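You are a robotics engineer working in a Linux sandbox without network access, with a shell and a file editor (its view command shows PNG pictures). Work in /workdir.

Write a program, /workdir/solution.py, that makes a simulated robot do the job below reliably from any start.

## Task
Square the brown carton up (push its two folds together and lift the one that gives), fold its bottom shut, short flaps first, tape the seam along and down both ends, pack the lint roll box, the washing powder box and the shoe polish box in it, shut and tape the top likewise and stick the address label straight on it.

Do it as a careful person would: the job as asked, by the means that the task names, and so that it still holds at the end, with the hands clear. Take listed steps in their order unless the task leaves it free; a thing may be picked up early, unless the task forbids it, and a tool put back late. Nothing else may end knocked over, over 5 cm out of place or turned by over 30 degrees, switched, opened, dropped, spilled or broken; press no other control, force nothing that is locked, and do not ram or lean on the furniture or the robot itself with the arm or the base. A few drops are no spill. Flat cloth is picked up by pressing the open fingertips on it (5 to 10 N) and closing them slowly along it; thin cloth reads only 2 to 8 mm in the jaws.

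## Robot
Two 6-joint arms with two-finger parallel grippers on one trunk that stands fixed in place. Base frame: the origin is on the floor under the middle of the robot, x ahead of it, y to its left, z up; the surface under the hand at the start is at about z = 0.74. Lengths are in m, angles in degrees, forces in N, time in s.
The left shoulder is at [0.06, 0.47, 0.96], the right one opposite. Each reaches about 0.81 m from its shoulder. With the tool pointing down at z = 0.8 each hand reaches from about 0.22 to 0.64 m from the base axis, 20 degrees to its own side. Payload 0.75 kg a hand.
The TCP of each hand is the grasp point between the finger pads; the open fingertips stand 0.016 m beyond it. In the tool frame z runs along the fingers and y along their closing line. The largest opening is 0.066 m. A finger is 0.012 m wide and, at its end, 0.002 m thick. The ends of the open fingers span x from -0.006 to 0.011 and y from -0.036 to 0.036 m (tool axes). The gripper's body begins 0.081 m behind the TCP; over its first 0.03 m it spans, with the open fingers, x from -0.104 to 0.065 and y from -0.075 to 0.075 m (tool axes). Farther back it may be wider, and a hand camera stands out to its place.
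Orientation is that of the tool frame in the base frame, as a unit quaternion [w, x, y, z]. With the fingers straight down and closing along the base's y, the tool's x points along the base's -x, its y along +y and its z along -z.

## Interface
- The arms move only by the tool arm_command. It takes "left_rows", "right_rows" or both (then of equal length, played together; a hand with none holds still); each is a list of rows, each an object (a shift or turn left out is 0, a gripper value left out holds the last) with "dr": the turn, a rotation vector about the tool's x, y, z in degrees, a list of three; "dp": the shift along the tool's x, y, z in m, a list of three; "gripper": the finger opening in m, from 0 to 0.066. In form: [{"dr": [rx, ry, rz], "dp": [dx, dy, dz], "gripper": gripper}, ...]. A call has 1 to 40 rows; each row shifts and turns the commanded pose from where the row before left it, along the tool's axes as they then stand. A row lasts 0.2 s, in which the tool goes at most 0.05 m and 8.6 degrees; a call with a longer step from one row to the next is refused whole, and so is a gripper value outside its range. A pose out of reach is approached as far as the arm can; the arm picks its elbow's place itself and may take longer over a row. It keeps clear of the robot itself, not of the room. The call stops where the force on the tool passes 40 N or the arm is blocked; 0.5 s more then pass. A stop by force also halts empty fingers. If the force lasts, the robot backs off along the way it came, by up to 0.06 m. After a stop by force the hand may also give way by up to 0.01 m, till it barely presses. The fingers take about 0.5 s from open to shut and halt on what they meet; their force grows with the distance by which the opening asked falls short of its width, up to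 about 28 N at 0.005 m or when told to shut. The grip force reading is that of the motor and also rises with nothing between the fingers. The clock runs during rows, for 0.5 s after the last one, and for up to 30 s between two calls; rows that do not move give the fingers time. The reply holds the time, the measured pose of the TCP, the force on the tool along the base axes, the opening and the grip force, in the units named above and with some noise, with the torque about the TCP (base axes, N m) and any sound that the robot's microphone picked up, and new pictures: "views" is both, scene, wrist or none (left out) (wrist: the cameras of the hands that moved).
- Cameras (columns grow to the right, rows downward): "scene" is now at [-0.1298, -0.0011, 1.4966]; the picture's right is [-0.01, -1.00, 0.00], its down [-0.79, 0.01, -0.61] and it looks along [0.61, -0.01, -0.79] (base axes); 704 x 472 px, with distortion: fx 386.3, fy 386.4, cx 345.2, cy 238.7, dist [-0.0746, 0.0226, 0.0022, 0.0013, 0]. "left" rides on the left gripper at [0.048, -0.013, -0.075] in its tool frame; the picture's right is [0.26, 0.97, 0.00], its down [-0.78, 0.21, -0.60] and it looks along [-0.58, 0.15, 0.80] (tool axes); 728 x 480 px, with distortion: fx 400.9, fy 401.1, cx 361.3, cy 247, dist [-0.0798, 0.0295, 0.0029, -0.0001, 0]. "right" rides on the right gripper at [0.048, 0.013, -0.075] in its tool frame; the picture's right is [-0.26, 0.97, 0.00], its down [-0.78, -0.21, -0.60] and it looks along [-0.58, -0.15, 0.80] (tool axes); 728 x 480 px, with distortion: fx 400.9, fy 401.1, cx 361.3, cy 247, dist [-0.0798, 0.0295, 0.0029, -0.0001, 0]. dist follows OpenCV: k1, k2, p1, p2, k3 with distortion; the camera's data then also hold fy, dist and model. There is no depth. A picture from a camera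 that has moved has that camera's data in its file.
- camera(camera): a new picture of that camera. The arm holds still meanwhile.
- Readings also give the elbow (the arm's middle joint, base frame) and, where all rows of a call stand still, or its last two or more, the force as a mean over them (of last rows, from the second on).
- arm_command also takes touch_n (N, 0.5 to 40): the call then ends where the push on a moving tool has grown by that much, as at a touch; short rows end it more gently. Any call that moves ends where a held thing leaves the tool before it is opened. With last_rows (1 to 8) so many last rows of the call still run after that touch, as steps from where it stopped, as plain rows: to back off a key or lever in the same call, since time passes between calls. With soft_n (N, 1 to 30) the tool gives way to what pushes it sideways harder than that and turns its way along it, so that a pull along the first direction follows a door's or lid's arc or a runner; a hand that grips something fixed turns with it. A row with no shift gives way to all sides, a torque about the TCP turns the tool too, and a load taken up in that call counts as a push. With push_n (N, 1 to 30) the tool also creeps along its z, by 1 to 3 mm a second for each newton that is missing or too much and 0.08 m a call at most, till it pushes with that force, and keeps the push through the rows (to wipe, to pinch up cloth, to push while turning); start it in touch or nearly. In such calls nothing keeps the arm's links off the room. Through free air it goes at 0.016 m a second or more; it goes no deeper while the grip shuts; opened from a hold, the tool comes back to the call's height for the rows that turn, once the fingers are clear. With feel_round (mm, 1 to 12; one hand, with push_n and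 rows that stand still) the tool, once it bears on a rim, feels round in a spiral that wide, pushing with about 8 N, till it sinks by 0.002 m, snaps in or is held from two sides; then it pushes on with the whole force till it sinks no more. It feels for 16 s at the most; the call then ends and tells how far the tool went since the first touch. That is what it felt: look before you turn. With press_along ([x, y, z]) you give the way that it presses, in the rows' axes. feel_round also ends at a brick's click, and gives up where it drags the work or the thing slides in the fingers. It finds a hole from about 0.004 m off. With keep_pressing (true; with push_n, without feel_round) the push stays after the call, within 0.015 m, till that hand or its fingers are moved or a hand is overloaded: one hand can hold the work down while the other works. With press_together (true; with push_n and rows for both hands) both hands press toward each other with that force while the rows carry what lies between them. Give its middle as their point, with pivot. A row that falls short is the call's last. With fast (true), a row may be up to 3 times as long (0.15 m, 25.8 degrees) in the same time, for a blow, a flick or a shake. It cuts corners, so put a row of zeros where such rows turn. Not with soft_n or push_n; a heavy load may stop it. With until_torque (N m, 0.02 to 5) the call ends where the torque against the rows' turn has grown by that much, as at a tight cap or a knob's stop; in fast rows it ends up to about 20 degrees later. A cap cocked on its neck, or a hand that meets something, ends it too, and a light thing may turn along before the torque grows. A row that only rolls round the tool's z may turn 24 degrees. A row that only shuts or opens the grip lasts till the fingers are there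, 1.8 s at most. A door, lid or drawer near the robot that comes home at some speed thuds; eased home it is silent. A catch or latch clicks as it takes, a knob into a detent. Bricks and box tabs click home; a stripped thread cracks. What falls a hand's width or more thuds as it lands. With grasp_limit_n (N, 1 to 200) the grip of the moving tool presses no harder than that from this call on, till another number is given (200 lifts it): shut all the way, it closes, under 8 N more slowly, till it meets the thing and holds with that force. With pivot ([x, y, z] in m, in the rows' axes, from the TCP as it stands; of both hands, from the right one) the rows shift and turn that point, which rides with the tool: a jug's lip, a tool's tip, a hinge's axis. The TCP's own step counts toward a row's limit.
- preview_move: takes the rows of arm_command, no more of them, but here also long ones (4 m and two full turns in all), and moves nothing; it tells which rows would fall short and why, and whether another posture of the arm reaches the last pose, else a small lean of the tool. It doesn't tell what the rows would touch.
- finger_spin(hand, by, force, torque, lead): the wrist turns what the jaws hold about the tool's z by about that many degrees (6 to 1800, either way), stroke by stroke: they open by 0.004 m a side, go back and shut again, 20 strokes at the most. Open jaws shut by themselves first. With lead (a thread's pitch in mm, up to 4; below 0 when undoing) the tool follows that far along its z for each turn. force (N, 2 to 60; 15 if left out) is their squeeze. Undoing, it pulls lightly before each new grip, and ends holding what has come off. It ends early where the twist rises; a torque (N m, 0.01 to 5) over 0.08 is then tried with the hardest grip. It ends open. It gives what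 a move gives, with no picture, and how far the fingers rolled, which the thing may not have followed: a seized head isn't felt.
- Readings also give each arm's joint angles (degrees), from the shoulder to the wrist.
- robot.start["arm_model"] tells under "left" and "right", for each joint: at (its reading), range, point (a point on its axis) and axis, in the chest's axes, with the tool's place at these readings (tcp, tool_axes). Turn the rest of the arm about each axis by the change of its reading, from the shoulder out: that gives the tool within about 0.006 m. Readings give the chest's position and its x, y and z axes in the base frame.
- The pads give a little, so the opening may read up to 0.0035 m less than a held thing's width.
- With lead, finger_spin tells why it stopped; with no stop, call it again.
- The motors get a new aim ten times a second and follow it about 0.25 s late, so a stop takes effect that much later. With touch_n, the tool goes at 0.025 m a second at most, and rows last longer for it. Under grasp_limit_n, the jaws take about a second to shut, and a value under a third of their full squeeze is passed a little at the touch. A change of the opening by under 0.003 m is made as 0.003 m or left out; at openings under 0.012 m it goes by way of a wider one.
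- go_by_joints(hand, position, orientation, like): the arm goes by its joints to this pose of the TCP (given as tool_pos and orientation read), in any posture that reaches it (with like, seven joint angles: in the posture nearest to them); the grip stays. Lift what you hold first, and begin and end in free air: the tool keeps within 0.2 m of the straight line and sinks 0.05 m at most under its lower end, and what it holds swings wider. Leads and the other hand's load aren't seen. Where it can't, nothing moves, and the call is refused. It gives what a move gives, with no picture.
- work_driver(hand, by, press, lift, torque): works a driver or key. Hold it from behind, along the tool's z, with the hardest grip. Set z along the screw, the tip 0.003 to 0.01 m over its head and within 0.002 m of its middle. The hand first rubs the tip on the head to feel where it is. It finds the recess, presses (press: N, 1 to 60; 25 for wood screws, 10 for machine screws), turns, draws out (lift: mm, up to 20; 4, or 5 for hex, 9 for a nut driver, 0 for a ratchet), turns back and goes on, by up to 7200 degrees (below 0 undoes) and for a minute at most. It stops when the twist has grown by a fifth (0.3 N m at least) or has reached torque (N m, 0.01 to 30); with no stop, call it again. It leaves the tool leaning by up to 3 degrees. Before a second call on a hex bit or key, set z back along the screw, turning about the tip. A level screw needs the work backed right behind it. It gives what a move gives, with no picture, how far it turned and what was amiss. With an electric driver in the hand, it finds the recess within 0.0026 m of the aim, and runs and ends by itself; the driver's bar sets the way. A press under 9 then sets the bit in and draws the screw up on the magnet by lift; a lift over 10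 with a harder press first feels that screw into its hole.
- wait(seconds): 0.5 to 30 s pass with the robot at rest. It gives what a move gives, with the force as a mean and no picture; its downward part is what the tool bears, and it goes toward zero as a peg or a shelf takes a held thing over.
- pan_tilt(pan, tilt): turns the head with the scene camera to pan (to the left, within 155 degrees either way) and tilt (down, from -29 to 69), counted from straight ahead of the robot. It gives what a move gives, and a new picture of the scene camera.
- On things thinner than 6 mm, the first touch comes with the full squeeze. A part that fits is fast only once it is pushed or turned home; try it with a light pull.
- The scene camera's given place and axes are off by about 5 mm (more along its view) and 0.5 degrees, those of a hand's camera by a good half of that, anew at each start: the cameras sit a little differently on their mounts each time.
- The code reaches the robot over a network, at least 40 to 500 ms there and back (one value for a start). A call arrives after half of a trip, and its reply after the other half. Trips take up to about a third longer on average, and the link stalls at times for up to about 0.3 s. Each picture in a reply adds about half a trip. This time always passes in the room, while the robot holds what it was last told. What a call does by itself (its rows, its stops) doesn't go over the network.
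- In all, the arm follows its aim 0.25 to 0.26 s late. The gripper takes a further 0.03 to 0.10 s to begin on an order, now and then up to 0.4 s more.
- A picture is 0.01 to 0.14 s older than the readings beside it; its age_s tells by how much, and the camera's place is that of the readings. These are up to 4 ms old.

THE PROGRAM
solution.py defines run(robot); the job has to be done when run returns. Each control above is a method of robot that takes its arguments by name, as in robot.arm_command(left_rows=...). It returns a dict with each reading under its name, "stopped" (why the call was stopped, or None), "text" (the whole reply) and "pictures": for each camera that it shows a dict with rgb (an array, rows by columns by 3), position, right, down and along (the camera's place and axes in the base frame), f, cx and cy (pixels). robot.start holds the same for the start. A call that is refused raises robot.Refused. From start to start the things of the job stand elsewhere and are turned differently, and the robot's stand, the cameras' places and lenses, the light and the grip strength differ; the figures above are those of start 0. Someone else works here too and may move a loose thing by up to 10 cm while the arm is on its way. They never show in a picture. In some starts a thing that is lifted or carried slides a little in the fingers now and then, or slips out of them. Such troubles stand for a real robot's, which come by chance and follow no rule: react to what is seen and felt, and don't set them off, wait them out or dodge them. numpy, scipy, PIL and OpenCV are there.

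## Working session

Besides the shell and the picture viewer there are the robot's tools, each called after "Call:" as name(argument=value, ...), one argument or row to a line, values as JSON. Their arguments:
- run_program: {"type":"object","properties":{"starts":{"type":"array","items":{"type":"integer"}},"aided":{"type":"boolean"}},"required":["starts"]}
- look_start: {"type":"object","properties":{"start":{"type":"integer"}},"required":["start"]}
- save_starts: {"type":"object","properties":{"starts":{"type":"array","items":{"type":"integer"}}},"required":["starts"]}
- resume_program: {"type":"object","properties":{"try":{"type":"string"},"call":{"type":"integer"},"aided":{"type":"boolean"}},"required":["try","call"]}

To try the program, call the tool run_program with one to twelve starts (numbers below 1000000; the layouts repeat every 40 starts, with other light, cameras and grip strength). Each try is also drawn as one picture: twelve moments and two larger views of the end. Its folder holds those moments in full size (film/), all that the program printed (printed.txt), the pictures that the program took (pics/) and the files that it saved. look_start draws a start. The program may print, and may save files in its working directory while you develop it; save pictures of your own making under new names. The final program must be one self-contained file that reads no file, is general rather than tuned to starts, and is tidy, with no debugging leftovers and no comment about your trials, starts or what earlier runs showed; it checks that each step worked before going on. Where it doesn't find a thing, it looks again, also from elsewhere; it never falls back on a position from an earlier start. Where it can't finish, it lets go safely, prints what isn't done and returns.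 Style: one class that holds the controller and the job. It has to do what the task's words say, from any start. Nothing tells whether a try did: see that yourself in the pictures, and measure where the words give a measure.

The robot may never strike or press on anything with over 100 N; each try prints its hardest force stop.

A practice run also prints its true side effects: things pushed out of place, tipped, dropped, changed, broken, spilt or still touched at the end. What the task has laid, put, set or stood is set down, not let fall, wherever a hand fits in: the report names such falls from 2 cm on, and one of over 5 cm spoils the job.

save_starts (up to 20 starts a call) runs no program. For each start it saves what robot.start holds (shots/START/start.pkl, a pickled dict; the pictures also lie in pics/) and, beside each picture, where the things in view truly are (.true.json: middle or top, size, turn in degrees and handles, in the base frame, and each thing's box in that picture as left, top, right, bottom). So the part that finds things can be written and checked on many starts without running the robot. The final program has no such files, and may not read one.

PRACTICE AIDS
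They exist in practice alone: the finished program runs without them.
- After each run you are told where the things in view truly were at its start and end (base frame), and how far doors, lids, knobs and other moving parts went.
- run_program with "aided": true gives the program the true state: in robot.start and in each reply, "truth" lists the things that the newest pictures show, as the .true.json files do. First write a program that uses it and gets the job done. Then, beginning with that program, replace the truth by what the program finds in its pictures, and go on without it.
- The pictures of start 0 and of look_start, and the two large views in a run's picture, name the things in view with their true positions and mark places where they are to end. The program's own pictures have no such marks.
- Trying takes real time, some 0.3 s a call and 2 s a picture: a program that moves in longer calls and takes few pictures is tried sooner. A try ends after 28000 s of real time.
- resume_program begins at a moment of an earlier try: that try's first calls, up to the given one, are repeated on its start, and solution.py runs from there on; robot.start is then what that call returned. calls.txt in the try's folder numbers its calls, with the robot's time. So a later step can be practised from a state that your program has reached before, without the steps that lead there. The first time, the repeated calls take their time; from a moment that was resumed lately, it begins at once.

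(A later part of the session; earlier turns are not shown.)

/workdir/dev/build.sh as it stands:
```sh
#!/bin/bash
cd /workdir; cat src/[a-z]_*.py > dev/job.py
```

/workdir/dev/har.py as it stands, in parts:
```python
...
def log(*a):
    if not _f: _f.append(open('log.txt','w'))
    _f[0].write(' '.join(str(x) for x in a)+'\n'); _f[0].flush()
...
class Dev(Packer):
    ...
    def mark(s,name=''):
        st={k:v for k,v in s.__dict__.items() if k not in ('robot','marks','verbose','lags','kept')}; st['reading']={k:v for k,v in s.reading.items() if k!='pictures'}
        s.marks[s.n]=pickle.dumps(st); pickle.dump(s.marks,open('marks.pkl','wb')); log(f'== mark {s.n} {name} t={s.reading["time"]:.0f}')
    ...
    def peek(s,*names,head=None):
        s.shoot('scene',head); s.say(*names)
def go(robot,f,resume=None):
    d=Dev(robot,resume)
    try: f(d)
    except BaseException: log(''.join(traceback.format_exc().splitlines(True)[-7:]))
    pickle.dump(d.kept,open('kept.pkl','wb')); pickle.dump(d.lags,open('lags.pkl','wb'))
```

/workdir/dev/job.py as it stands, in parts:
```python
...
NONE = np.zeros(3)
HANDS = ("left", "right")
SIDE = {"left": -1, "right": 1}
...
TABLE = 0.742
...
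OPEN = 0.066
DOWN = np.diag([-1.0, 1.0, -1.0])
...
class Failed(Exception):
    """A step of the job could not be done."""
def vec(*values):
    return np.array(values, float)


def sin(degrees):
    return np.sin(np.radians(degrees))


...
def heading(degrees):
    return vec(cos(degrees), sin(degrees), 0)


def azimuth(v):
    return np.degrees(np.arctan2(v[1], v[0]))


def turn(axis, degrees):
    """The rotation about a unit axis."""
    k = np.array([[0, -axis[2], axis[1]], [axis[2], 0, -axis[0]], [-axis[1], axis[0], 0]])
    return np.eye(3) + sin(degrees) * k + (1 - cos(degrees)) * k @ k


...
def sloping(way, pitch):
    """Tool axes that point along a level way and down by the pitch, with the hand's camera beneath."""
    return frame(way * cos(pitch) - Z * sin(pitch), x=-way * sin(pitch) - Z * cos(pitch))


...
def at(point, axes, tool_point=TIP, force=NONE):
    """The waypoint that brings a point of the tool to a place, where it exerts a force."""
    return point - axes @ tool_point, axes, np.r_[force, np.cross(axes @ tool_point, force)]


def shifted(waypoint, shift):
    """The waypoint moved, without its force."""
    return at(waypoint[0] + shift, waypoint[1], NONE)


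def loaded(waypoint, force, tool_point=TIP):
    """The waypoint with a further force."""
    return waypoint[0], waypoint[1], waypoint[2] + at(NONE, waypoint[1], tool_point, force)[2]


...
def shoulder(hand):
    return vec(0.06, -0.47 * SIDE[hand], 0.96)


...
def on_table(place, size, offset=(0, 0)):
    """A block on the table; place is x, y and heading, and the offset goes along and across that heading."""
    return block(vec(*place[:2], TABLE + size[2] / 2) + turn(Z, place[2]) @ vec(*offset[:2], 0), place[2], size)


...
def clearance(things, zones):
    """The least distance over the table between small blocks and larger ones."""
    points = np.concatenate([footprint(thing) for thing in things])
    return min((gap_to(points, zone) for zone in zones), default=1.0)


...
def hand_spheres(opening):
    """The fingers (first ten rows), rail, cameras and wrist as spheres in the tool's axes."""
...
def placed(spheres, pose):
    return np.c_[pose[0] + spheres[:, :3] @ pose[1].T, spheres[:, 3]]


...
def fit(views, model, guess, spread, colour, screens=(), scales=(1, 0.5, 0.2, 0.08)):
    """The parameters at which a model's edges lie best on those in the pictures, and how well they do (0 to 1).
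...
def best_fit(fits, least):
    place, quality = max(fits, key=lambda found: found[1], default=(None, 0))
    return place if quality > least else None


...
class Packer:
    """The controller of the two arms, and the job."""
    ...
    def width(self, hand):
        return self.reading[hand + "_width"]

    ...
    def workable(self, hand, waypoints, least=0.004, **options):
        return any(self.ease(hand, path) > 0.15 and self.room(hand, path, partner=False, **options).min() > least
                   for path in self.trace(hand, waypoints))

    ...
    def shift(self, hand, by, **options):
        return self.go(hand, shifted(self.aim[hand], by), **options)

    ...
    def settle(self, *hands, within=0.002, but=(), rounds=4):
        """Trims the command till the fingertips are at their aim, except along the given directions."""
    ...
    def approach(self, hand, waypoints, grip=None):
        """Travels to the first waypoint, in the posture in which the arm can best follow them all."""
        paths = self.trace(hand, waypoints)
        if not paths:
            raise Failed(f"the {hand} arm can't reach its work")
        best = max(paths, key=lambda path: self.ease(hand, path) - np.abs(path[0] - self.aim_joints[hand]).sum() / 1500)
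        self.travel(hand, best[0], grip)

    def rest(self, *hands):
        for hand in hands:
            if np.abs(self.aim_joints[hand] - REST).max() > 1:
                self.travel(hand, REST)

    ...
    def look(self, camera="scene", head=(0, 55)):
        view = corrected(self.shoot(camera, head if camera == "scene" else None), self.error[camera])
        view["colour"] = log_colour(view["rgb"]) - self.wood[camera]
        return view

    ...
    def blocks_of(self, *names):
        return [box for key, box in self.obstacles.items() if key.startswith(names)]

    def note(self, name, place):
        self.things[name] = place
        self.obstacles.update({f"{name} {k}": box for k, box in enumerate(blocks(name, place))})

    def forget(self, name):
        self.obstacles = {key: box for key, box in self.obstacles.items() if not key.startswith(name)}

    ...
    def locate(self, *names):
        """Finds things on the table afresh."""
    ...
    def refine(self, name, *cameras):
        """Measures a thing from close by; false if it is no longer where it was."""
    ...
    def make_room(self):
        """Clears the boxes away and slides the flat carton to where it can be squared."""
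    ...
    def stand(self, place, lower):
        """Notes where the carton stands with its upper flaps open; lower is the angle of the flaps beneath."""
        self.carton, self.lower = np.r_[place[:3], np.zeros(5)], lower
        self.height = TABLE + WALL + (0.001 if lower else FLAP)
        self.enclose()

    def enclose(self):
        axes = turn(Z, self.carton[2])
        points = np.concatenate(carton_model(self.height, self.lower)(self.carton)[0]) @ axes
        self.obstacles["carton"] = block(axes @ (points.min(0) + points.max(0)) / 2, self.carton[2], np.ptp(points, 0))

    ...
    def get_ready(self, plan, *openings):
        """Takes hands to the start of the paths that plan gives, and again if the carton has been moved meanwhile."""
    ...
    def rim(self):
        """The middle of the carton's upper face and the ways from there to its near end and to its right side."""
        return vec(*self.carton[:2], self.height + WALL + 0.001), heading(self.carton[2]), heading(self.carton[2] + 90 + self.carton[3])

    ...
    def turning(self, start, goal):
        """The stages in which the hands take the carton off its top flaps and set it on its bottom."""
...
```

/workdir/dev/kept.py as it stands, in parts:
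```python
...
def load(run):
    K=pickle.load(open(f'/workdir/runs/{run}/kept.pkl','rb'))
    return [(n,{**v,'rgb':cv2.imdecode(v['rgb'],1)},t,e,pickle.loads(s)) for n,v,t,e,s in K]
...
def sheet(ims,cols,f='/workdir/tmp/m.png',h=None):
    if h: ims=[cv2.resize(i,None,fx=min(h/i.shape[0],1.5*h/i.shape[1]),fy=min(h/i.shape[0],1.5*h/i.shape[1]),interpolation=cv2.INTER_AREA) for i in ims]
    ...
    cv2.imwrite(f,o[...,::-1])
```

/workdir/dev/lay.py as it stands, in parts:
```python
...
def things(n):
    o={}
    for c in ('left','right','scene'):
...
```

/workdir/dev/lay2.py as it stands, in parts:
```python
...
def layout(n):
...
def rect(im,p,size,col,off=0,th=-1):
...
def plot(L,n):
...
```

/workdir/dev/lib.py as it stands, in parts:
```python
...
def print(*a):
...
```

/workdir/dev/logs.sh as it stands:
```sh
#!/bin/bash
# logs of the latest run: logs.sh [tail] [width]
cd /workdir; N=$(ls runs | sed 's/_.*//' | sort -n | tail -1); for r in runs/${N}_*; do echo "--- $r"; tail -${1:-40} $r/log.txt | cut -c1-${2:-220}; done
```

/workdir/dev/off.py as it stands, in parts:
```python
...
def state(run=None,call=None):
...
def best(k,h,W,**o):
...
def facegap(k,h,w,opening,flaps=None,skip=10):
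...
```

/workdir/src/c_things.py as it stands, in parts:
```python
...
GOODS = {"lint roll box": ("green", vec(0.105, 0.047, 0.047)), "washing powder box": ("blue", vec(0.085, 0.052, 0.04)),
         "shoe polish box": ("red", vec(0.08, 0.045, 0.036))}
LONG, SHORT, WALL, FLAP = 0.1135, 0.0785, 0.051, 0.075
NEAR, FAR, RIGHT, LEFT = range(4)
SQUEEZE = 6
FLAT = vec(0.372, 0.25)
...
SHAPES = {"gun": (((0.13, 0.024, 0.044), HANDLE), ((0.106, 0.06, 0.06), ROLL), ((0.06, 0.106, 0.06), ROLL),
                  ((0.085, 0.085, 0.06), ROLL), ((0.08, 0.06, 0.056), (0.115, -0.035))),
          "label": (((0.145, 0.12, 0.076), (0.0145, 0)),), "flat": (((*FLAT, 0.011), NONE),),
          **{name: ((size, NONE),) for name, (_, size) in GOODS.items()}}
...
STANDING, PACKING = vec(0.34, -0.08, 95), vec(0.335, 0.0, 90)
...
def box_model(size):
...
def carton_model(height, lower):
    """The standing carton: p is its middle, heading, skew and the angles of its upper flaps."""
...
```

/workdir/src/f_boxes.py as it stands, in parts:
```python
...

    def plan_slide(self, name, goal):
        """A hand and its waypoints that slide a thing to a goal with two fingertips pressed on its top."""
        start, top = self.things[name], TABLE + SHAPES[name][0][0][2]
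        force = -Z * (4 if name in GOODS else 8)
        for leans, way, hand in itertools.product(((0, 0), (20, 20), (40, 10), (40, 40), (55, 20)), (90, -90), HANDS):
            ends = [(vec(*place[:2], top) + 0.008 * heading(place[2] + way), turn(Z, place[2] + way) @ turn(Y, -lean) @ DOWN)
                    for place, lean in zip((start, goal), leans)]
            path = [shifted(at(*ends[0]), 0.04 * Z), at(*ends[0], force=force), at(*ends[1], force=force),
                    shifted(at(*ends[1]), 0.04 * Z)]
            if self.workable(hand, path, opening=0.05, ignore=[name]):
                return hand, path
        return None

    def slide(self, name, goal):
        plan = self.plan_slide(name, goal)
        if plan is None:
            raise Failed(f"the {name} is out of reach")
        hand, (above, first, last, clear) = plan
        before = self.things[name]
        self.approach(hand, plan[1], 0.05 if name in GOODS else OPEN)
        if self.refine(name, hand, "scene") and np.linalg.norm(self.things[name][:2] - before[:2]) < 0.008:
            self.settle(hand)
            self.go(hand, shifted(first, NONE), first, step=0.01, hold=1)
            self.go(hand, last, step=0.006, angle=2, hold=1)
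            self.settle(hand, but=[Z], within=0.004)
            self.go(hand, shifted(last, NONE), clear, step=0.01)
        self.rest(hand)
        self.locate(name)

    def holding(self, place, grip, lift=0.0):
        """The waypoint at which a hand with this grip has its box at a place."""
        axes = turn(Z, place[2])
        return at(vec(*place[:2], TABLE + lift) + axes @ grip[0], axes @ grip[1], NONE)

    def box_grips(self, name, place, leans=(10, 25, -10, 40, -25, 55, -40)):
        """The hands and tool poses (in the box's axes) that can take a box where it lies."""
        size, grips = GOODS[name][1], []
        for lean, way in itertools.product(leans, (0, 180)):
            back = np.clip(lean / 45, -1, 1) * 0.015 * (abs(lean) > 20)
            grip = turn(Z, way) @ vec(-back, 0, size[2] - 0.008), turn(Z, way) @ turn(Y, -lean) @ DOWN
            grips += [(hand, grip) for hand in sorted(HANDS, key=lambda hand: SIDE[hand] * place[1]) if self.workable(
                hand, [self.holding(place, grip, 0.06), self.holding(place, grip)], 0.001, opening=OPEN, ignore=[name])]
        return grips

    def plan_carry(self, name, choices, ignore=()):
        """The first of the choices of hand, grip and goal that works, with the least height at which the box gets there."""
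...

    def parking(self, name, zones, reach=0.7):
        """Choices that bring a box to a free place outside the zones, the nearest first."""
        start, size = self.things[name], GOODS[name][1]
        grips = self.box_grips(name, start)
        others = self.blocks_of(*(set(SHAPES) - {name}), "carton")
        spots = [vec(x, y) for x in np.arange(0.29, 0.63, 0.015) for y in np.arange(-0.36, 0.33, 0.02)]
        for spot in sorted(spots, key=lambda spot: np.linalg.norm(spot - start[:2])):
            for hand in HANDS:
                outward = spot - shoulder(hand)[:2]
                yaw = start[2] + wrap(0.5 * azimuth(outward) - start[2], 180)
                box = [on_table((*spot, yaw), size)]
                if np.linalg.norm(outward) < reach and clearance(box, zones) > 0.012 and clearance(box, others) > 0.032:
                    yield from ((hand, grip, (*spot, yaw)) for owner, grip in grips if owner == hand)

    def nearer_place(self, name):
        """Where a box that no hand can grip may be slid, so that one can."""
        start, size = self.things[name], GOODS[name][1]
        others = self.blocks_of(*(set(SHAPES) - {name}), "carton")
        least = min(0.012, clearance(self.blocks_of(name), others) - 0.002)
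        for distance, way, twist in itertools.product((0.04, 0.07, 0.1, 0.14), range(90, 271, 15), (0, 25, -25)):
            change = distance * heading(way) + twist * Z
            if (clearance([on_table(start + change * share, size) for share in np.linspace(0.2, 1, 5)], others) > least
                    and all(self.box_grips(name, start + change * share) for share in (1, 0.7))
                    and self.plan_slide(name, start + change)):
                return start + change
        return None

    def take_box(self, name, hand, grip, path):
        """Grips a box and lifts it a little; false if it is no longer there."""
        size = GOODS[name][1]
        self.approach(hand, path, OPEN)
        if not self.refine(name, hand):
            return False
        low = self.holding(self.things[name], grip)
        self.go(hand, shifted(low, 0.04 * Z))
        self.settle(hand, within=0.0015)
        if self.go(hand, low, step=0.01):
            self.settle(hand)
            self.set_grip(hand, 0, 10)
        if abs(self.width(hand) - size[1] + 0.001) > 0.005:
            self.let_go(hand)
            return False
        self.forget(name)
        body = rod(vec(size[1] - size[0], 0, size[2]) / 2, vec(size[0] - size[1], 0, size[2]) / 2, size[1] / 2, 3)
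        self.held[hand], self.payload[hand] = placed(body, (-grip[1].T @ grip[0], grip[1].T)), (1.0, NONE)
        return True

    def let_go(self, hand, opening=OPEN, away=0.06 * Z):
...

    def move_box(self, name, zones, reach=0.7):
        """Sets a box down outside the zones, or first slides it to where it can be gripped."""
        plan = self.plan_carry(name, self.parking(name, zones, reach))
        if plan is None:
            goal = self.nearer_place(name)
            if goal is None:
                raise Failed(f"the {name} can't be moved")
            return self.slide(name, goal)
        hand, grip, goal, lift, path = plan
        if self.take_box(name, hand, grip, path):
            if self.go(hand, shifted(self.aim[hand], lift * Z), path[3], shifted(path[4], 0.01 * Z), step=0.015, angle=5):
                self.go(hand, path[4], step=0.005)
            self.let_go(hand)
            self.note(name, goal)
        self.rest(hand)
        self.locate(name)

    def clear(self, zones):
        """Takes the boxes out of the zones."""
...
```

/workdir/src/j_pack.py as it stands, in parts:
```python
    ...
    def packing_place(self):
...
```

View /workdir/tmp/m.png

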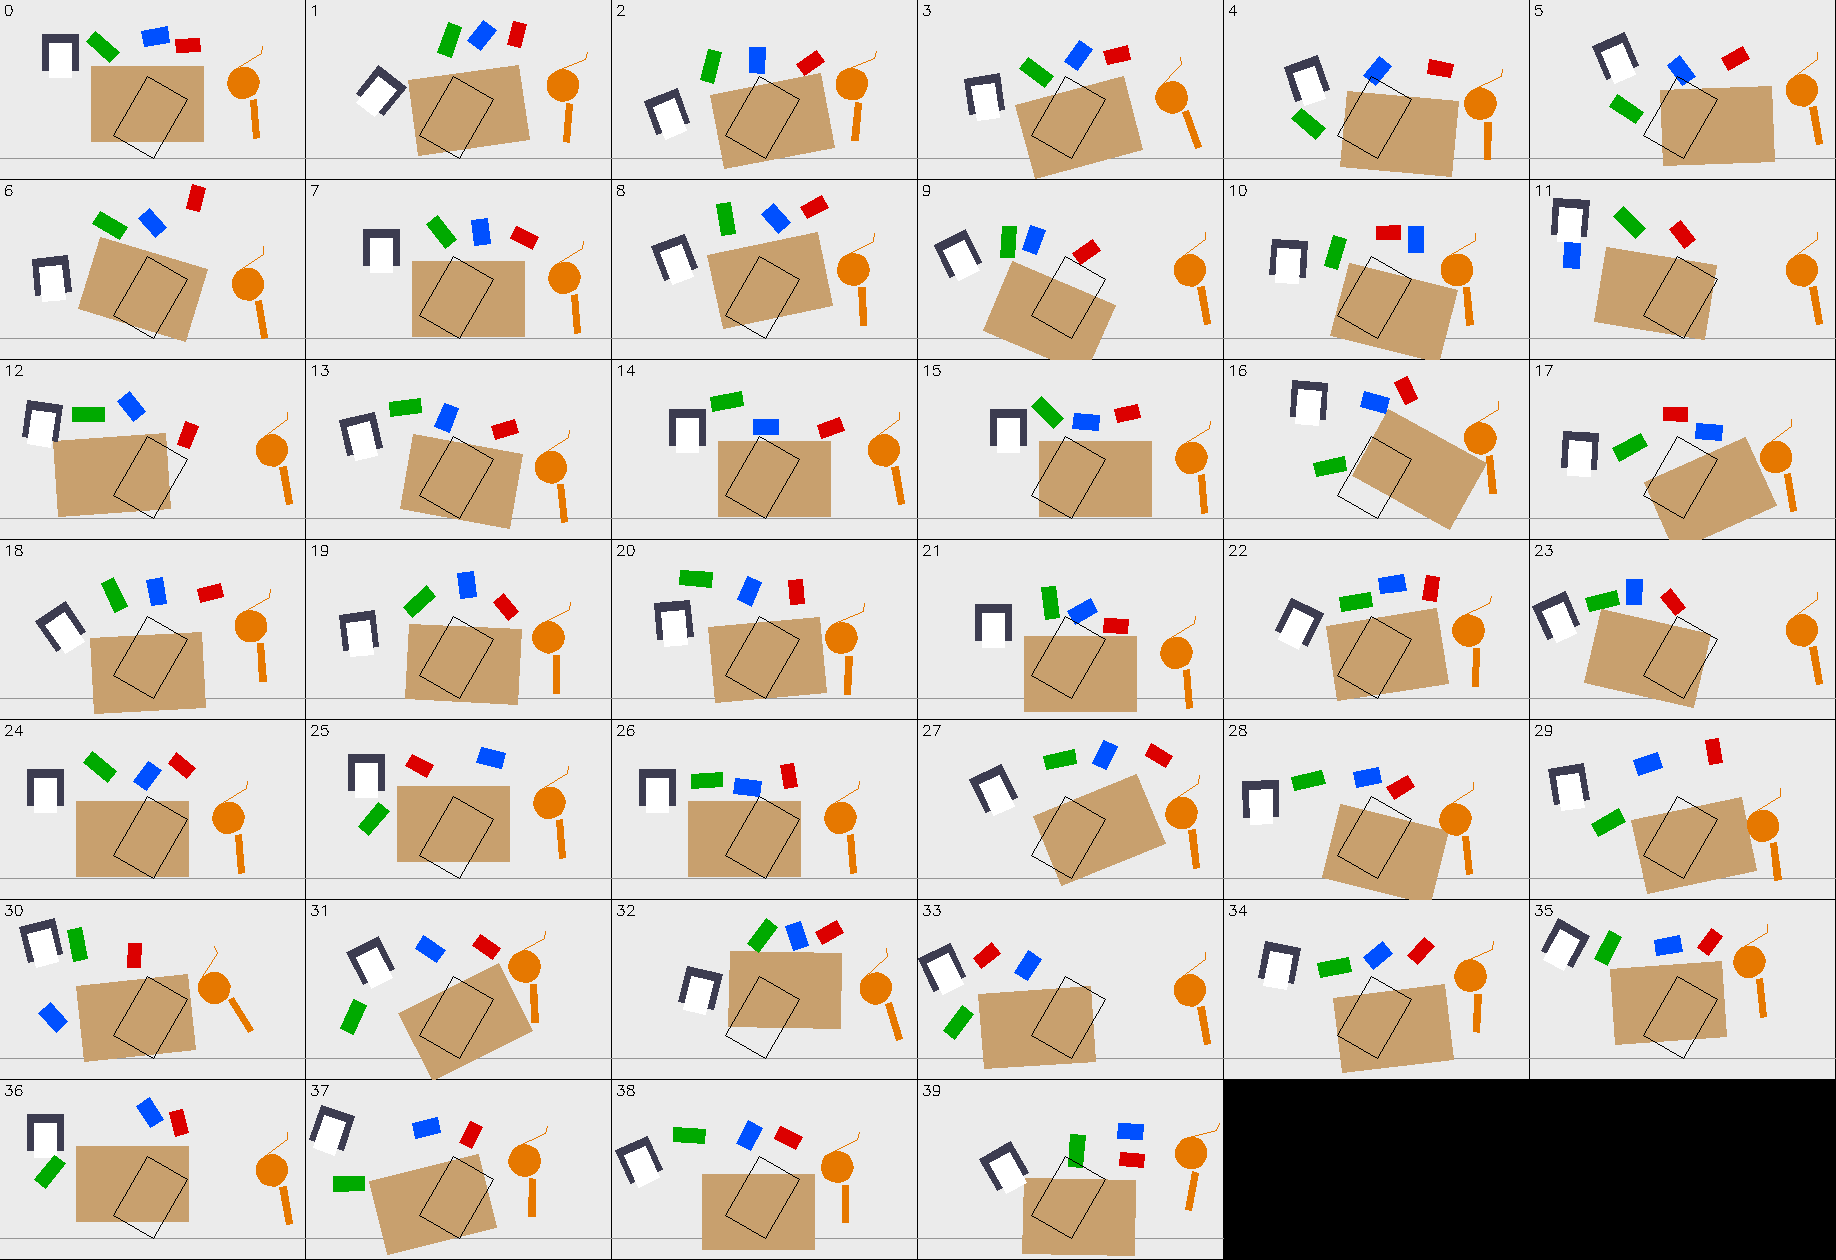

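View /workdir/runs/119_start0/pics/461_scene.png

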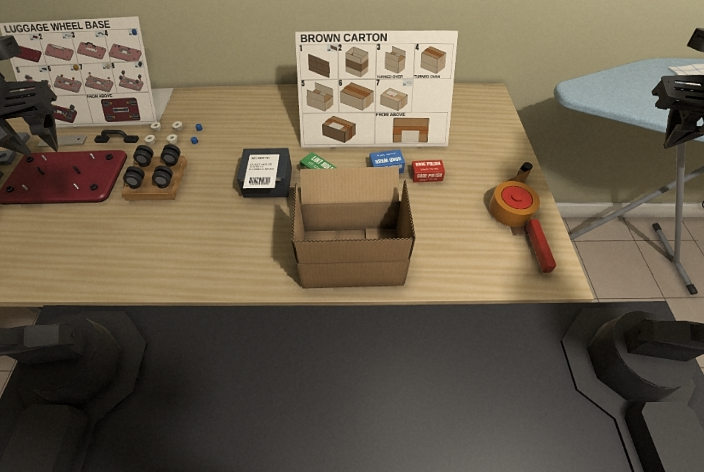

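```bash
cd /workdir && cat >> src/j_pack.py <<'EOF'

    # Packing. The boxes go in crosswise, side by side from the near end on, which leaves the far flap room to swing.

    def stowing(self, name, grip, stages):
        """Waypoints that hold a box at places along the carton, lifted over its floor and tilted toward its near end."""
        middle, along, right = self.rim()
        yaw, path = self.carton[2] + 90 * np.sign(grip[1][0, 0]), []
        for slot, lift, tilt in stages:
            centre = vec(*(middle + along * slot - right * 0.013)[:2], TABLE + FLOOR + lift)
            place, axes, _ = self.holding((*centre[:2], yaw), grip, FLOOR + lift)
            edge, swing = centre - np.sign(tilt) * along * GOODS[name][1][1] / 2, turn(-right, tilt)
            path.append(at(edge + swing @ (place - edge), swing @ axes, NONE))
        return path

    def way_in(self, name, hand, grip):
        """The waypoints from over the carton to the box's slot (the first five) and out again."""
        (entry, first), (slot, last) = SLOTS[name]
        return self.stowing(name, grip, [(0, 0.19, 16 * SIDE[hand]), (entry, 0.08, first), (entry, 0.02, first), (slot, 0.005, last),
                                         (slot, 0, last), (slot - 0.035 * sin(last), 0.035, last), (0, 0.08, 0), (0, 0.18, 16 * SIDE[hand])])
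EOF
python - <<'EOF'
import re
p='/workdir/src/c_things.py'; s=open(p).read()
s=s.replace('LONG, SHORT, WALL, FLAP = 0.1135, 0.0785, 0.051, 0.075','''SLOTS = dict(zip(GOODS, (((0.02, 8), (0.082, 26)), ((0, 0), (0.031, 6)), ((-0.036, -10), (-0.022, 0)))))
LONG, SHORT, WALL, FLAP, FLOOR = 0.1135, 0.0785, 0.051, 0.075, 0.007''')
open(p,'w').write(s)
p='/workdir/src/f_boxes.py'; s=open(p).read()
s=s.replace("back = np.clip(lean / 45, -1, 1) * 0.015 * (abs(lean) > 20)","back = np.interp(lean, (-45, -10, 10, 20, 25, 45), (-0.015, 0, 0, -0.011, 0.008, 0.015))")
open(p,'w').write(s)
EOF
dev/build.sh; cd dev; cat > /workdir/tmp/p1.py <<'EOF'
import sys; sys.path.insert(0,'/workdir/dev')
from off import *
k=state('119_start0',396); k.carton[4:]=0,0,0,-46
for name in GOODS:
  size=GOODS[name][1]
  for lean in (5,10,15,20):
    back=np.interp(lean, (-45, -10, 10, 20, 25, 45), (-0.015, 0, 0, -0.011, 0.008, 0.015))
    g=vec(-back,0,size[2]-.008),turn(Y,-lean)@DOWN
    W=k.way_in(name,'left',g)
    print(name[:4],lean,[facegap(k,'left',w,size[1]) for w in W],[best(k,h,k.way_in(name,h,g),ignore=['carton']) for h in HANDS])
EOF
python /workdir/tmp/p1.py; cat plan40.py; sed -n '/def make_room/,/def square_up/p' ../src/g_square.py
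```

```text
lint 5 [125, 35, 18, 12, 9, 18, 34, 115] [(0.79, 28), (1.0, 38)]
lint 10 [123, 26, 11, 11, 11, 11, 26, 113] [(0.97, 28), (1.0, 38)]
lint 15 [121, 21, 9, 9, 9, 9, 20, 111] [(1.0, 28), (1.0, 38)]
lint 20 [115, 16, 8, 8, 8, 8, 15, 105] [(1.0, 28), (1.0, 38)]
wash 5 [120, 30, 18, 13, 9, 18, 30, 110] [(1.0, 24), (1.0, 26)]
wash 10 [118, 21, 11, 11, 11, 11, 21, 108] [(1.0, 24), (1.0, 26)]
wash 15 [115, 16, 9, 9, 9, 9, 16, 105] [(1.0, 24), (1.0, 26)]
wash 20 [109, 11, 8, 8, 8, 8, 11, 99] [(1.0, 24), (1.0, 26)]
shoe 5 [115, 27, 19, 9, 5, 13, 27, 105] [(0.93, 20), (1.0, 20)]
shoe 10 [113, 18, 11, 11, 11, 11, 18, 103] [(1.0, 20), (1.0, 20)]
shoe 15 [110, 14, 9, 9, 9, 9, 14, 100] [(1.0, 20), (1.0, 20)]
shoe 20 [104, 10, 8, 8, 8, 8, 10, 94] [(1.0, 20), (1.0, 20)]
from lay2 import *
import time
job.log=print
ims=[]
class R: start=pickle.load(open('/workdir/shots/0/start.pkl','rb'))
COL=dict(zip(GOODS,((0,170,0),(0,80,255),(220,0,0))))
for n in range(40):
    t=time.time(); L=layout(n); k=Packer(R)
    for a,p in L.items(): k.note(a,p)
    im=plot(L,n)
    def mv(b,Zs,reach=.7):
        r=k.plan_carry(b,k.parking(b,Zs,reach)); g=r[2] if r else k.nearer_place(b)
        if g is None: raise Failed(b+' stuck')
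        k.note(b,g); rect(im,g,GOODS[b][1],COL[b],th=2 if r else 1)
    k.move_box=mv
    try:
        p=k.squaring_place(); S_=k.shutting_place(); Zs=k.squaring_zones(p)+[on_table(S_,(.26,.19,.1)),on_table(S_,(.38,.08,.1))]; rect(im,p,FLAT,(0,0,0),th=2); rect(im,S_,(.227,.157),(0,0,0),th=1)
        if not k.plan_slide('flat',p): print(n,'no slide')
        k.clear(Zs)
    except Failed as e: print(n,e)
    if time.time()-t>15: print(n,'t',time.time()-t)
    ims.append(im)
sheet(ims,6)
    def make_room(self):
        """Clears the boxes away and slides the flat carton to where it can be squared."""
        for _ in range(5):
            place, shutting = self.squaring_place(), self.shutting_place()
            self.clear(self.squaring_zones(place) + [on_table(shutting, (0.26, 0.19, 0.1)), on_table(shutting, (0.38, 0.08, 0.1))])
            if np.all(np.abs(place - self.things["flat"]) < (0.008, 0.008, 3)):
                return
            self.slide("flat", place)
        raise Failed("the flat carton doesn't get to a free place")

    def open_up(self, push):
        """Pushes the folds together and lifts the right one; false if the carton stays flat.

        Only a push on the upper layer opens it, so the right hand's inner finger rests on top as a depth gauge."""
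        before = self.things["flat"]
        for hand in HANDS:
            self.approach(hand, [self.at_folds(before, 0.01, lift, angle)[hand] for lift, angle in ((0.07, 0), (0.01, 0), (0.01, 90))],
                          FOLD_OPENING[hand])
        if not self.refine("flat", "scene", *HANDS) or np.linalg.norm(self.things["flat"][:2] - before[:2]) > 0.012:
            return False
        place = self.things["flat"]
        self.move({hand: [low] for hand, low in self.at_folds(place, 0.008, 0.01).items()})
        self.settle(*HANDS, within=0.0015)
        self.move({hand: [loaded(low, -2 * Z)] for hand, low in self.at_folds(place, 0.008, -0.004).items()}, step=0.005, hold=2)
        lifts = {hand: self.pose(hand)[0][2] - low[0][2] for hand, low in self.at_folds(place).items()}
        lifts["left"] += 0.002
        log("lifts", lifts)

        def fold(stages, down=0.0, step=0.005):
            self.move({hand: [loaded(self.at_folds(place, 0, lifts[hand], *stage)[hand], -down * Z * (hand == "right"))
                              for stage in stages] for hand in HANDS}, step=step, hold=1)

        fold([(0, 3)], 2)
        fold([(0, push)], 2)
        fold([(6, push), (12, push), (20, 12), (30, 7)])
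        view, tube = self.look(), place + heading(place[2]) * 0.066
        opened, flat = (fit([view], tube_model, (*tube, angle), (0.01, 0.01, 3, 3), "card")[1] for angle in (31, 4))
        span = np.linalg.norm(self.point("left", FOLD_TIP["left"]) - self.point("right", FOLD_TIP["right"]))
        log("span", span, opened, flat); self.say()
        if opened < flat:
            fold([(2, 6)])
            self.move({hand: [self.at_folds(place, 0.012, lift)[hand] for lift in (0.005, 0.08)] for hand in HANDS})
            return False
        fold([(angle, 4) for angle in range(40, 91, 10)], step=0.008)
        self.things["tube"] = vec(*(place - heading(place[2]) * 0.01), 90)
        return True

    def fit_tube(self):
        self.things["tube"], quality = fit([self.look()], tube_model, self.things["tube"], (0.02, 0.02, 8, 15), "card")
        log("tube", self.things["tube"], quality); self.say()
        if quality < 0.12:
            raise Failed("the opened carton is lost from sight")
        self.obstacles["carton"] = on_table(self.things["tube"], (0.24, 0.25, 0.157))
        return self.things["tube"]

    def overbend(self, angle):
        """Presses on the opened carton and carries its top past square and back, so that the creases stay square."""
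        tube = self.things["tube"]
        along = heading(tube[2])
        axes = frame(along * sin(6) - Z * cos(6), y=along)

        def top(lean, force, inward=0.018):
            return at(vec(*tube[:2], TABLE + 0.005) + along * (inward - 0.097) + 0.152 * (Z * sin(lean) - along * cos(lean)),
                      axes, force=force)

        self.go("right", top(tube[3], -2 * Z, 0), top(tube[3], -8 * Z, 0), step=0.006, angle=3)
        self.go("right", top(tube[3], -8 * Z), grip=0.004, hold=2)
        self.go("left", shifted(self.aim["left"], 0.01 * along + 0.01 * Z), shifted(self.aim["left"], 0.03 * along + 0.1 * Z),
                shifted(self.aim["left"], 0.14 * along + 0.16 * Z))
        self.go("right", *(top(lean, along - 13 * Z) for lean in np.linspace(tube[3], angle, 6)), step=0.008, hold=1)
        self.go("right", *(top(lean, NONE) for lean in np.linspace(angle, 95, 5)), shifted(top(95, NONE), 0.05 * Z), step=0.008)

    def square_up(self):
```

```bash
cd /workdir && cat >> src/j_pack.py <<'EOF'

    def packed_at(self, name, view):
        """Where along the carton a box lies in it, if it does."""
        (colour, size), (middle, along, right) = GOODS[name], self.rim()
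        walls = carton_model(self.height, self.lower)(self.carton)[0]
        fits = [fit([view], box_model(size + FLOOR * Z), (*(middle + along * slot - right * 0.015)[:2], self.carton[2] - 90),
                    (0.015, 0.015, 10), colour, walls) for slot in np.linspace(-0.08, 0.08, 9)]
        place = best_fit(fits, 0.2)
        log("packed", place, max(f[1] for f in fits))
        return None if place is None else (place[:2] - middle[:2]) @ along[:2]

    def pack_box(self, name):
        """Sets a box into the carton; false if it had to be brought nearer first, or was missed or lost."""
        grips = self.box_grips(name, self.things[name], PACKING_LEANS)
        if not grips:
            self.move_box(name, [], handy=True)
            return False
        hand, grip = grips[0]
        if self.take_box(name, hand, grip, [self.holding(self.things[name], grip, lift) for lift in (0.06, 0)]):
            self.shift(hand, 0.06 * Z); self.mark("held")
            path = self.get_ready(lambda: {hand: self.way_in(name, hand, grip)}, None)[hand]
            if self.width(hand) > 0.03:
                self.go(hand, *path[:2], step=0.012)
                self.settle(hand); self.peek(name)
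                self.go(hand, *path[2:4], step=0.008, angle=3); self.peek(name)
                self.go(hand, loaded(path[4], -1.5 * Z), step=0.003, hold=1); self.peek(name)
                self.let_go(hand, self.width(hand) + 0.011, NONE); self.peek(name)
                self.go(hand, *path[5:7], step=0.008, angle=4); self.peek(name)
                slot = self.packed_at(name, self.look(hand)); log(slot)
                self.go(hand, path[7])
                self.rest(hand)
                return True
            self.let_go(hand, away=NONE)
        self.rest(hand)
        self.locate(name)
        return False
EOF
python - <<'EOF'
p='/workdir/src/j_pack.py'; s=open(p).read()
s=s.replace("- right * 0.013)[:2]","- right * min(0.017, 0.066 - GOODS[name][1][0] / 2))[:2]")
open(p,'w').write(s)
p='/workdir/src/c_things.py'; s=open(p).read()
s=s.replace("SQUEEZE = 6","SQUEEZE, PACKING_LEANS = 6, (10, 20)")
open(p,'w').write(s)
p='/workdir/src/f_boxes.py'; s=open(p).read()
s=s.replace('''def parking(self, name, zones, reach=0.7):
        """Choices that bring a box to a free place outside the zones, the nearest first."""''','''def parking(self, name, zones, handy):
        """Choices that bring a box to a free place outside the zones, the nearest first; from a handy one it can be packed."""''')
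s=s.replace('''                if np.linalg.norm(outward) < reach and clearance(box, zones) > 0.012 and clearance(box, others) > 0.032:
''','''                if (np.linalg.norm(outward) < (0.56 if handy else 0.7) and clearance(box, zones) > 0.012
                        and clearance(box, others) > 0.032 and any(owner == hand for owner, _ in grips)
                        and (not handy or self.box_grips(name, (*spot, yaw), PACKING_LEANS, 0.012))):
''')
s=s.replace("def box_grips(self, name, place, leans=(10, 25, -10, 40, -25, 55, -40)):","def box_grips(self, name, place, leans=(10, 25, -10, 40, -25, 55, -40), least=0.001):")
s=s.replace("self.holding(place, grip)], 0.001, opening","self.holding(place, grip)], least, opening")
s=s.replace("def move_box(self, name, zones, reach=0.7):","def move_box(self, name, zones, handy=False):").replace("self.parking(name, zones, reach)","self.parking(name, zones, handy)")
s=s.replace('''            self.note(name, goal)
        self.rest(hand)
''','''            self.note(name, goal)
            if self.refine(name, hand):
                return self.rest(hand)
        self.rest(hand)
''')
open(p,'w').write(s)
EOF
dev/build.sh; cat > solution.py <<'EOF'
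import sys; sys.path.insert(0,'/workdir/dev')
from har import *
def f(d):
    d.carton[7]=-46; d.enclose()
    for n in GOODS:
        for i in range(3):
            if d.pack_box(n): break
        d.mark(n)
def run(robot): go(robot,f,('119_start0',396))
EOF
```

```text
(no output)
```

Call:
resume_program(
  try="119_start0",
  call=396,
  aided=true,
)

```text
start 0: the program ran to its end; ended at 689 s after 0 calls; force stops 0; side effects: none; picture: runs/120_start0/film.png
truly, at the start (base frame, m): brown carton middle [0.405, 0.005, 0.742], turned -90.0 degrees; lint roll box middle [0.595, 0.079, 0.763], turned 138.0 degrees; brown carton inside top [0.36, 0.005, 0.818], turned -90.0 degrees; washing powder box middle [0.629, -0.098, 0.76], turned 10.0 degrees; shoe polish box middle [0.6, -0.205, 0.758], turned -177.0 degrees; address label middle [0.55, 0.22, 0.815], turned -90.0 degrees; brown carton back bottom flap middle [0.316, -0.145, 0.751], turned to 0.0 degrees (shut 90.0, open 0.0); brown carton back wall middle [0.405, -0.145, 0.751], turned to 178.0 degrees (shut 90.0, open 0.0); brown carton left bottom flap middle [0.32, 0.04, 0.748], turned to 0.0 degrees (shut 90.0, open 0.0); brown carton front bottom flap middle [0.316, 0.005, 0.742], turned to 0.0 degrees (shut 90.0, open 0.0); brown carton back top flap middle [0.494, -0.145, 0.751], turned to 0.0 degrees (shut 90.0, open 0.0); brown carton left wall middle [0.405, 0.04, 0.748], turned to 2.0 degrees (shut 90.0, open 0.0); brown carton left top flap middle [0.49, 0.04, 0.748], turned to 0.0 degrees (shut 90.0, open 0.0); brown carton front top flap middle [0.494, 0.005, 0.742], turned to 0.0 degrees (shut 90.0, open 0.0); label feeder middle [0.576, 0.22, 0.777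], turned -90.0 degrees; red tape gun middle [0.444, -0.403, 0.769], turned 5.0 degrees
truly, at the end (base frame, m): brown carton middle [0.419, 0.002, 0.792], turned -89.0 degrees; lint roll box middle [0.595, 0.079, 0.763], turned 138.0 degrees; washing powder box middle [0.629, -0.098, 0.76], turned 10.0 degrees; shoe polish box middle [0.6, -0.205, 0.758], turned -177.0 degrees; address label middle [0.55, 0.22, 0.815], turned -90.0 degrees; red tape gun middle [0.439, -0.412, 0.769], turned 2.0 degrees; twin castor middle [0.555, 0.558, 0.784], turned -90.0 degrees; twin castor middle [0.555, 0.482, 0.784], turned -90.0 degrees; twin castor middle [0.635, 0.558, 0.784], turned -90.0 degrees; twin castor middle [0.635, 0.482, 0.784], turned -90.0 degrees; castor block middle [0.595, 0.53, 0.753], turned -90.0 degrees
truly, parts that move: brown carton back bottom flap turns from 90 (shut) to 0 (open) degrees: 0 at the start, 0 to 90.3 on the way, 90.2 at the end; brown carton back wall turns from 90 (shut) to 0 (open) degrees: 178 at the start, 178 to 178 on the way, 178 at the end; brown carton left bottom flap turns from 90 (shut) to 0 (open) degrees: 0 at the start, 0 to 90 on the way, 89.9 at the end; brown carton front bottom flap turns from 90 (shut) to 0 (open) degrees: 0 at the start, 0 to 90.2 on the way, 90.2 at the end; brown carton back top flap turns from 90 (shut) to 0 (open) degrees: 0 at the start, 0 to 0 on the way, 0 at the end; brown carton left wall turns from 90 (shut) to 0 (open) degrees: 2 at the start, 2 to 89.6 on the way, 89.6 at the end; brown carton left top flap turns from 90 (shut) to 0 (open) degrees: 0 at the start, 0 to 0 on the way, 0 at the end; brown carton front top flap turns from 90 (shut) to 0 (open) degrees: 0 at the start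, -91.2 to 1.4 on the way, -46.3 at the end
```

```bash
cd /workdir && dev/logs.sh 70 170
```

```text
--- runs/120_start0
       ~~~~~~~~~~^^^
  File "/workdir/dev/job.py", line 1778, in pack_box
    self.move_box(name, [], handy=True)
    ~~~~~~~~~~~~~^^^^^^^^^^^^^^^^^^^^^^
  File "/workdir/dev/job.py", line 1136, in move_box
    raise Failed(f"the {name} can't be moved")
job.Failed: the lint roll box can't be moved
```

```bash
cd /workdir && python - <<'EOF'
p='/workdir/src/f_boxes.py'; s=open(p).read()
a=s.index("    def plan_slide"); b=s.index("    def holding")
s=s[:a]+'''    def plan_slide(self, name, goal):
        """A hand, its opening and its waypoints that slide a thing to a goal with the fingertips pressed on its top."""
        start, top = self.things[name], TABLE + SHAPES[name][0][0][2]
        if name in GOODS:
            force, opening, holds = 4, 0, itertools.product((48, 38), (90, -90), (0, 25, -25), [0])
        else:
            force, opening, holds = 8, OPEN, itertools.product([80], [0], (0, 40, -40), (0, 0.04, 0.07))
        for (pitch, spin, skew, near), hand in itertools.product(holds, HANDS):
            way = azimuth(start - shoulder(hand)) + skew
            spot = 0.012 * heading(azimuth(start - goal)) - near * heading(way)
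            ends = [(vec(*place[:2], top) + turn(Z, twist) @ spot, sloping(heading(way + twist), pitch) @ turn(Z, spin))
                    for place, twist in ((start, 0), (goal, goal[2] - start[2]))]
            path = [shifted(at(*ends[0]), 0.04 * Z), *(at(*end, force=-force * Z) for end in ends), shifted(at(*ends[1]), 0.04 * Z)]
            if self.workable(hand, path, opening=opening, ignore=[name]):
                return hand, opening, path
        return None

    def slide(self, name, goal):
        plan = self.plan_slide(name, goal)
        if plan is None:
            raise Failed(f"the {name} is out of reach")
        hand, opening, (above, first, last, clear) = plan
        before = self.things[name]
        self.approach(hand, plan[2], opening)
        if self.refine(name, hand, "scene") and np.linalg.norm(self.things[name][:2] - before[:2]) < 0.008:
            self.settle(hand)
            self.go(hand, shifted(first, NONE), first, step=0.01, hold=1)
            self.go(hand, last, step=0.006, angle=2, hold=1)
            self.settle(hand, but=[Z], within=0.004)
            self.go(hand, shifted(last, NONE), clear, step=0.01)
            self.note(name, goal); log("slid", name, before, goal); self.peek(name)
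        self.look_again(name, hand)

    def look_again(self, name, hand):
        """Measures a thing that the hand has just left, or else searches for it."""
        there = name in GOODS and self.refine(name, hand)
        self.rest(hand)
        if not there:
            self.locate(name)

'''+s[b:]
a=s.index("    def nearer_place"); b=s.index("    def take_box")
s=s[:a]+'''    def nearer_place(self, name, leans):
        """Where a box may be slid, so that a hand can grip it with one of these leans."""
        start, size = self.things[name], GOODS[name][1]
        others = self.blocks_of(*(set(SHAPES) - {name}), "carton")
        least = min(0.012, clearance(self.blocks_of(name), others) - 0.002)
        for distance, way in itertools.product((0.04, 0.07, 0.1, 0.14, 0.18), range(90, 271, 15)):
            change = distance * heading(way)
            if (clearance([on_table(start + change * share, size) for share in np.linspace(0.2, 1, 5)], others) > least
                    and all(self.box_grips(name, start + change - short * heading(way), leans) for short in (0, 0.015))
                    and self.plan_slide(name, start + change)):
                return start + change
        return None

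'''+s[b:]
a=s.index("    def move_box")
s=s[:a]+'''    def carry_box(self, name, hand, grip, goal, lift, path):
        if self.take_box(name, hand, grip, path):
            if self.go(hand, shifted(self.aim[hand], lift * Z), path[3], shifted(path[4], 0.01 * Z), step=0.015, angle=5):
                self.go(hand, path[4], step=0.005)
            self.let_go(hand)
            self.note(name, goal); log("carried", name, goal); self.peek(name)
        self.look_again(name, hand)

    def move_a_box(self, names, zones, handy=False):
        """Sets one of the boxes down outside the zones, or else slides one to where it can be gripped."""
        names = sorted(names, key=lambda name: self.things[name][1])
        for name in names:
            plan = self.plan_carry(name, self.parking(name, zones, handy))
            if plan:
                return self.carry_box(name, *plan)
        for leans, name in itertools.product((PACKING_LEANS, LEANS)[not handy:], names):
            goal = self.nearer_place(name, leans)
            if goal is not None:
                return self.slide(name, goal)
        raise Failed(f"the {names[0]} can't be moved")

    def clear(self, zones):
        """Takes the boxes out of the zones."""
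        for _ in range(8):
            in_the_way = [name for name in GOODS if name in self.things and clearance(self.blocks_of(name), zones) < 0.002]
            if not in_the_way:
                return
            self.move_a_box(in_the_way, zones)
        raise Failed("the boxes can't be cleared away")
'''
s=s.replace("leans=(10, 25, -10, 40, -25, 55, -40), least","leans=LEANS, least")
open(p,'w').write(s)
p='/workdir/src/c_things.py'; s=open(p).read()
s=s.replace("SQUEEZE, PACKING_LEANS = 6, (10, 20)","SQUEEZE, LEANS, PACKING_LEANS = 6, (10, 25, -10, 40, -25, 55, -40), (10, 20)")
open(p,'w').write(s)
EOF
dev/build.sh; cat > /workdir/tmp/p2.py <<'EOF'
import sys; sys.path.insert(0,'/workdir/dev')
from off import *
k=state('119_start0',396)
for h in HANDS:
  S=np.concatenate([placed(hand_spheres(OPEN if h=='right' else 0),st[h]) for st in k.turning(PACKING,PACKING)])
  S=S[S[:,2]-S[:,3]<TABLE+.058]; print(h,len(S),(S[:,:2]-S[:,3:]).min(0),(S[:,:2]+S[:,3:]).max(0),(S[:,2]-S[:,3]).min()-TABLE)
EOF
python tmp/p2.py
```

```text
Traceback (most recent call last):
  File "/workdir/tmp/p2.py", line 6, in <module>
    S=S[S[:,2]-S[:,3]<TABLE+.058]; print(h,len(S),(S[:,:2]-S[:,3:]).min(0),(S[:,:2]+S[:,3:]).max(0),(S[:,2]-S[:,3]).min()-TABLE)
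                                                  ~~~~~~~~~~~~~~~~~~~~~^^^
ValueError: zero-size array to reduction operation minimum which has no identity
```

```bash
cd /workdir && sed -i "s/for h in HANDS:/for h in ['right']:/" tmp/p2.py && python tmp/p2.py; python - <<'EOF'
p='/workdir/src/j_pack.py'; s=open(p).read()
a=s.index("    def way_in")
b=s.index("    def packed_at")
s=s[:a]+'''    def way_in(self, name, hand, grip):
        """The waypoints from over the carton to the first free slot (five of them) and out again."""
        slot = LONG - 0.005 - sum(GOODS[other][1][1] + 0.004 for other in GOODS if other not in self.things) - GOODS[name][1][1] / 2
        entry = min(slot - 0.014, 0.02)
        first, last = np.interp((entry, slot), (-0.085, -0.02, 0.02, 0.085), (-27, 0, 0, 27))
        return self.stowing(name, grip, [(0, 0.19, 16 * SIDE[hand]), (entry, 0.08, first), (entry, 0.02, first), (slot, 0.005, last),
                                         (slot, 0, last), (slot - 0.035 * sin(last), 0.035, last), (0, 0.08, 0), (0, 0.18, 16 * SIDE[hand])])

'''+s[b:]
a=s.index("    def pack_box"); b=s.index("        if self.take_box(name")
s=s[:a]+'''    def pack_box(self, name, hand, grip):
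'''+s[b:]
s=s.replace('''                self.rest(hand)
                return True
''','''                del self.things[name]
                return self.rest(hand)
''').replace('''        self.locate(name)
        return False
''','''        self.locate(name)

    def pack(self):
        for _ in range(18):
            waiting = [name for name in GOODS if name in self.things]
            if not waiting:
                return
            ready = [(name, *grip) for name in waiting for grip in self.box_grips(name, self.things[name], PACKING_LEANS)]
            if ready:
                self.pack_box(*ready[0])
            else:
                self.move_a_box(waiting, [], handy=True)
            self.mark("pack")
        raise Failed("the boxes can't be packed")
''')
open(p,'w').write(s)
p='/workdir/src/c_things.py'; s=open(p).read()
s=''.join(l for l in s.splitlines(True) if not l.startswith('SLOTS'))
open(p,'w').write(s)
EOF
dev/build.sh; cat > dev/plan40.py <<'EOF'
from lay2 import *
import time
from multiprocessing import Pool
job.log=print
class R: start=pickle.load(open('/workdir/shots/0/start.pkl','rb'))
COL=dict(zip(GOODS,((0,170,0),(0,80,255),(220,0,0))))
def one(n):
    t=time.time(); L=layout(n); k=Packer(R); o=[]
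    for a,p in L.items(): k.note(a,p)
    im=plot(L,n); k.mark=lambda *a:None
    def carry(b,h,g,goal,*a): k.note(b,goal); rect(im,goal,GOODS[b][1],COL[b],th=2); o.append('c'+b[0])
    def slide(b,goal):
        if not k.plan_slide(b,goal): o.append('NOSLIDE')
        k.note(b,goal); o.append('s'+b[0]); rect(im,goal,SHAPES[b][0][0],COL.get(b,(0,0,0)),th=1)
    def pk(b,h,g):
        o.append('P'+b[0]+h[0]+('' if k.workable(h,k.way_in(b,h,g),ignore=['carton',b]) else '!!')); k.forget(b); del k.things[b]
    k.carry_box,k.slide,k.pack_box=carry,slide,pk
    try:
        k.make_room(); k.forget('flat'); o.append('|'); k.stand(k.packing_place(),90); k.carton[7]=-46; k.enclose(); rect(im,k.carton,(.227,.157),(0,0,0),th=1); k.pack()
    except Failed as e: o.append(str(e).upper())
    return im,f"{n}: {' '.join(o)} {time.time()-t:.0f}s"
if __name__=='__main__':
    r=Pool(2).map(one,[int(a) for a in sys.argv[1:]] or range(40),1); print('; '.join(x[1] for x in r)); sheet([x[0] for x in r],6)
EOF
cd dev; OMP_NUM_THREADS=1 timeout 550 python plan40.py
```

```text
right 50 [ 0.2778 -0.3167] [ 0.419  -0.1135] 0.014278895953730997
0: | Psr sw Pwr THE LINT ROLL BOX CAN'T BE MOVED 5s; 1: sf | Psr sw Pwr sl Plr 5s; 2: cs sf | Psr sw Pwr THE LINT ROLL BOX CAN'T BE MOVED 8s; 3: cs sf | Psr sw Pwr THE LINT ROLL BOX CAN'T BE MOVED 10s; 4: cs cw sf | Psr sl Pll THE WASHING POWDER BOX CAN'T BE MOVED 5s; 5: cs cw sf | Psr!! THE WASHING POWDER BOX CAN'T BE MOVED 26s; 6: sf | cs Psr cw Pwr sl Pll 5s; 7: cw | Pwr Psr cl Plr 2s; 8: sf | cw Pwr ss Psr THE LINT ROLL BOX CAN'T BE MOVED 6s; 9: cs sf | Psr THE WASHING POWDER BOX CAN'T BE MOVED 6s; 10: cw cl sf sf | Pwr Psr THE LINT ROLL BOX CAN'T BE MOVED 7s; 11: sf | Pwl Psr THE LINT ROLL BOX CAN'T BE MOVED 6s; 12: cs sf | Pll Psr sw Pwr 7s; 13: cs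 | Psr sw Pwr THE LINT ROLL BOX CAN'T BE MOVED 5s; 14: cs cw | Pwr Psr THE LINT ROLL BOX CAN'T BE MOVED 6s; 15: cs cw | Pwr Psr THE LINT ROLL BOX CAN'T BE MOVED 3s; 16: cl sf | cs Psr cw Pwr cl Pll 6s; 17: cw cl sf | Pwr cs Psr THE LINT ROLL BOX CAN'T BE MOVED 9s; 18: cs sf | Pwr Psr THE LINT ROLL BOX CAN'T BE MOVED 8s; 19: cs sf | Psr cw Pwr THE LINT ROLL BOX CAN'T BE MOVED 7s; 20: cs sf | Psr sw Pwr THE LINT ROLL BOX CAN'T BE MOVED 10s; 21: cs cw sf | Pwr Psr THE LINT ROLL BOX CAN'T BE MOVED 8s; 22: cs sf | Psr sw Pwr THE LINT ROLL BOX CAN'T BE MOVED 8s; 23: sf | Pll sw Pwl THE SHOE POLISH BOX CAN'T BE MOVED 12s; 24: | Psr sw Pwr THE LINT ROLL BOX CAN'T BE MOVED 4s; 25: | Pll Pwr THE SHOE POLISH BOX CAN'T BE MOVED 4s; 26: cs | Psr cl Pll THE WASHING POWDER BOX CAN'T BE MOVED 7s; 27: sf | Psr cw Pwr sl Plr 5s; 28: cs sf | Pll Psr sw Pwr 7s; 29: cl sf | cs Psr!! sl Pll sw cw Pwl 8s; 30: sf | Pwl ss Psr THE LINT ROLL BOX CAN'T BE MOVED 10s; 31: sf | Pll Psr sw Pwr 6s; 32: sf | Pwr cs Psr sl Plr 6s; 33: sf | Pll Psl THE WASHING POWDER BOX CAN'T BE MOVED 8s; 34: cs sf | Psr sw Pwr THE LINT ROLL BOX CAN'T BE MOVED 9s; 35: | Pll cs Psr sw Pwr 4s; 36: | Pll Psr cw Pwr 4s; 37: cs sf | Pll Psr!! sw Pwl 8s; 38: cs sf | Pll Psr sw Pwr 7s; 39: cs cw cl sf | Pwr Psr THE LINT ROLL BOX CAN'T BE MOVED 8s
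```

```bash
cd /workdir && cat > solution.py <<'EOF'
import sys; sys.path.insert(0,'/workdir/dev')
from har import *
def f(d):
    d.carton[7]=-46; d.enclose(); n='lint roll box'
    d.slide(n,d.things[n]+(0,0,-50)); d.mark('tw')
    d.pack()
def run(robot): go(robot,f,('119_start0',396))
EOF
```

```text
(no output)
```

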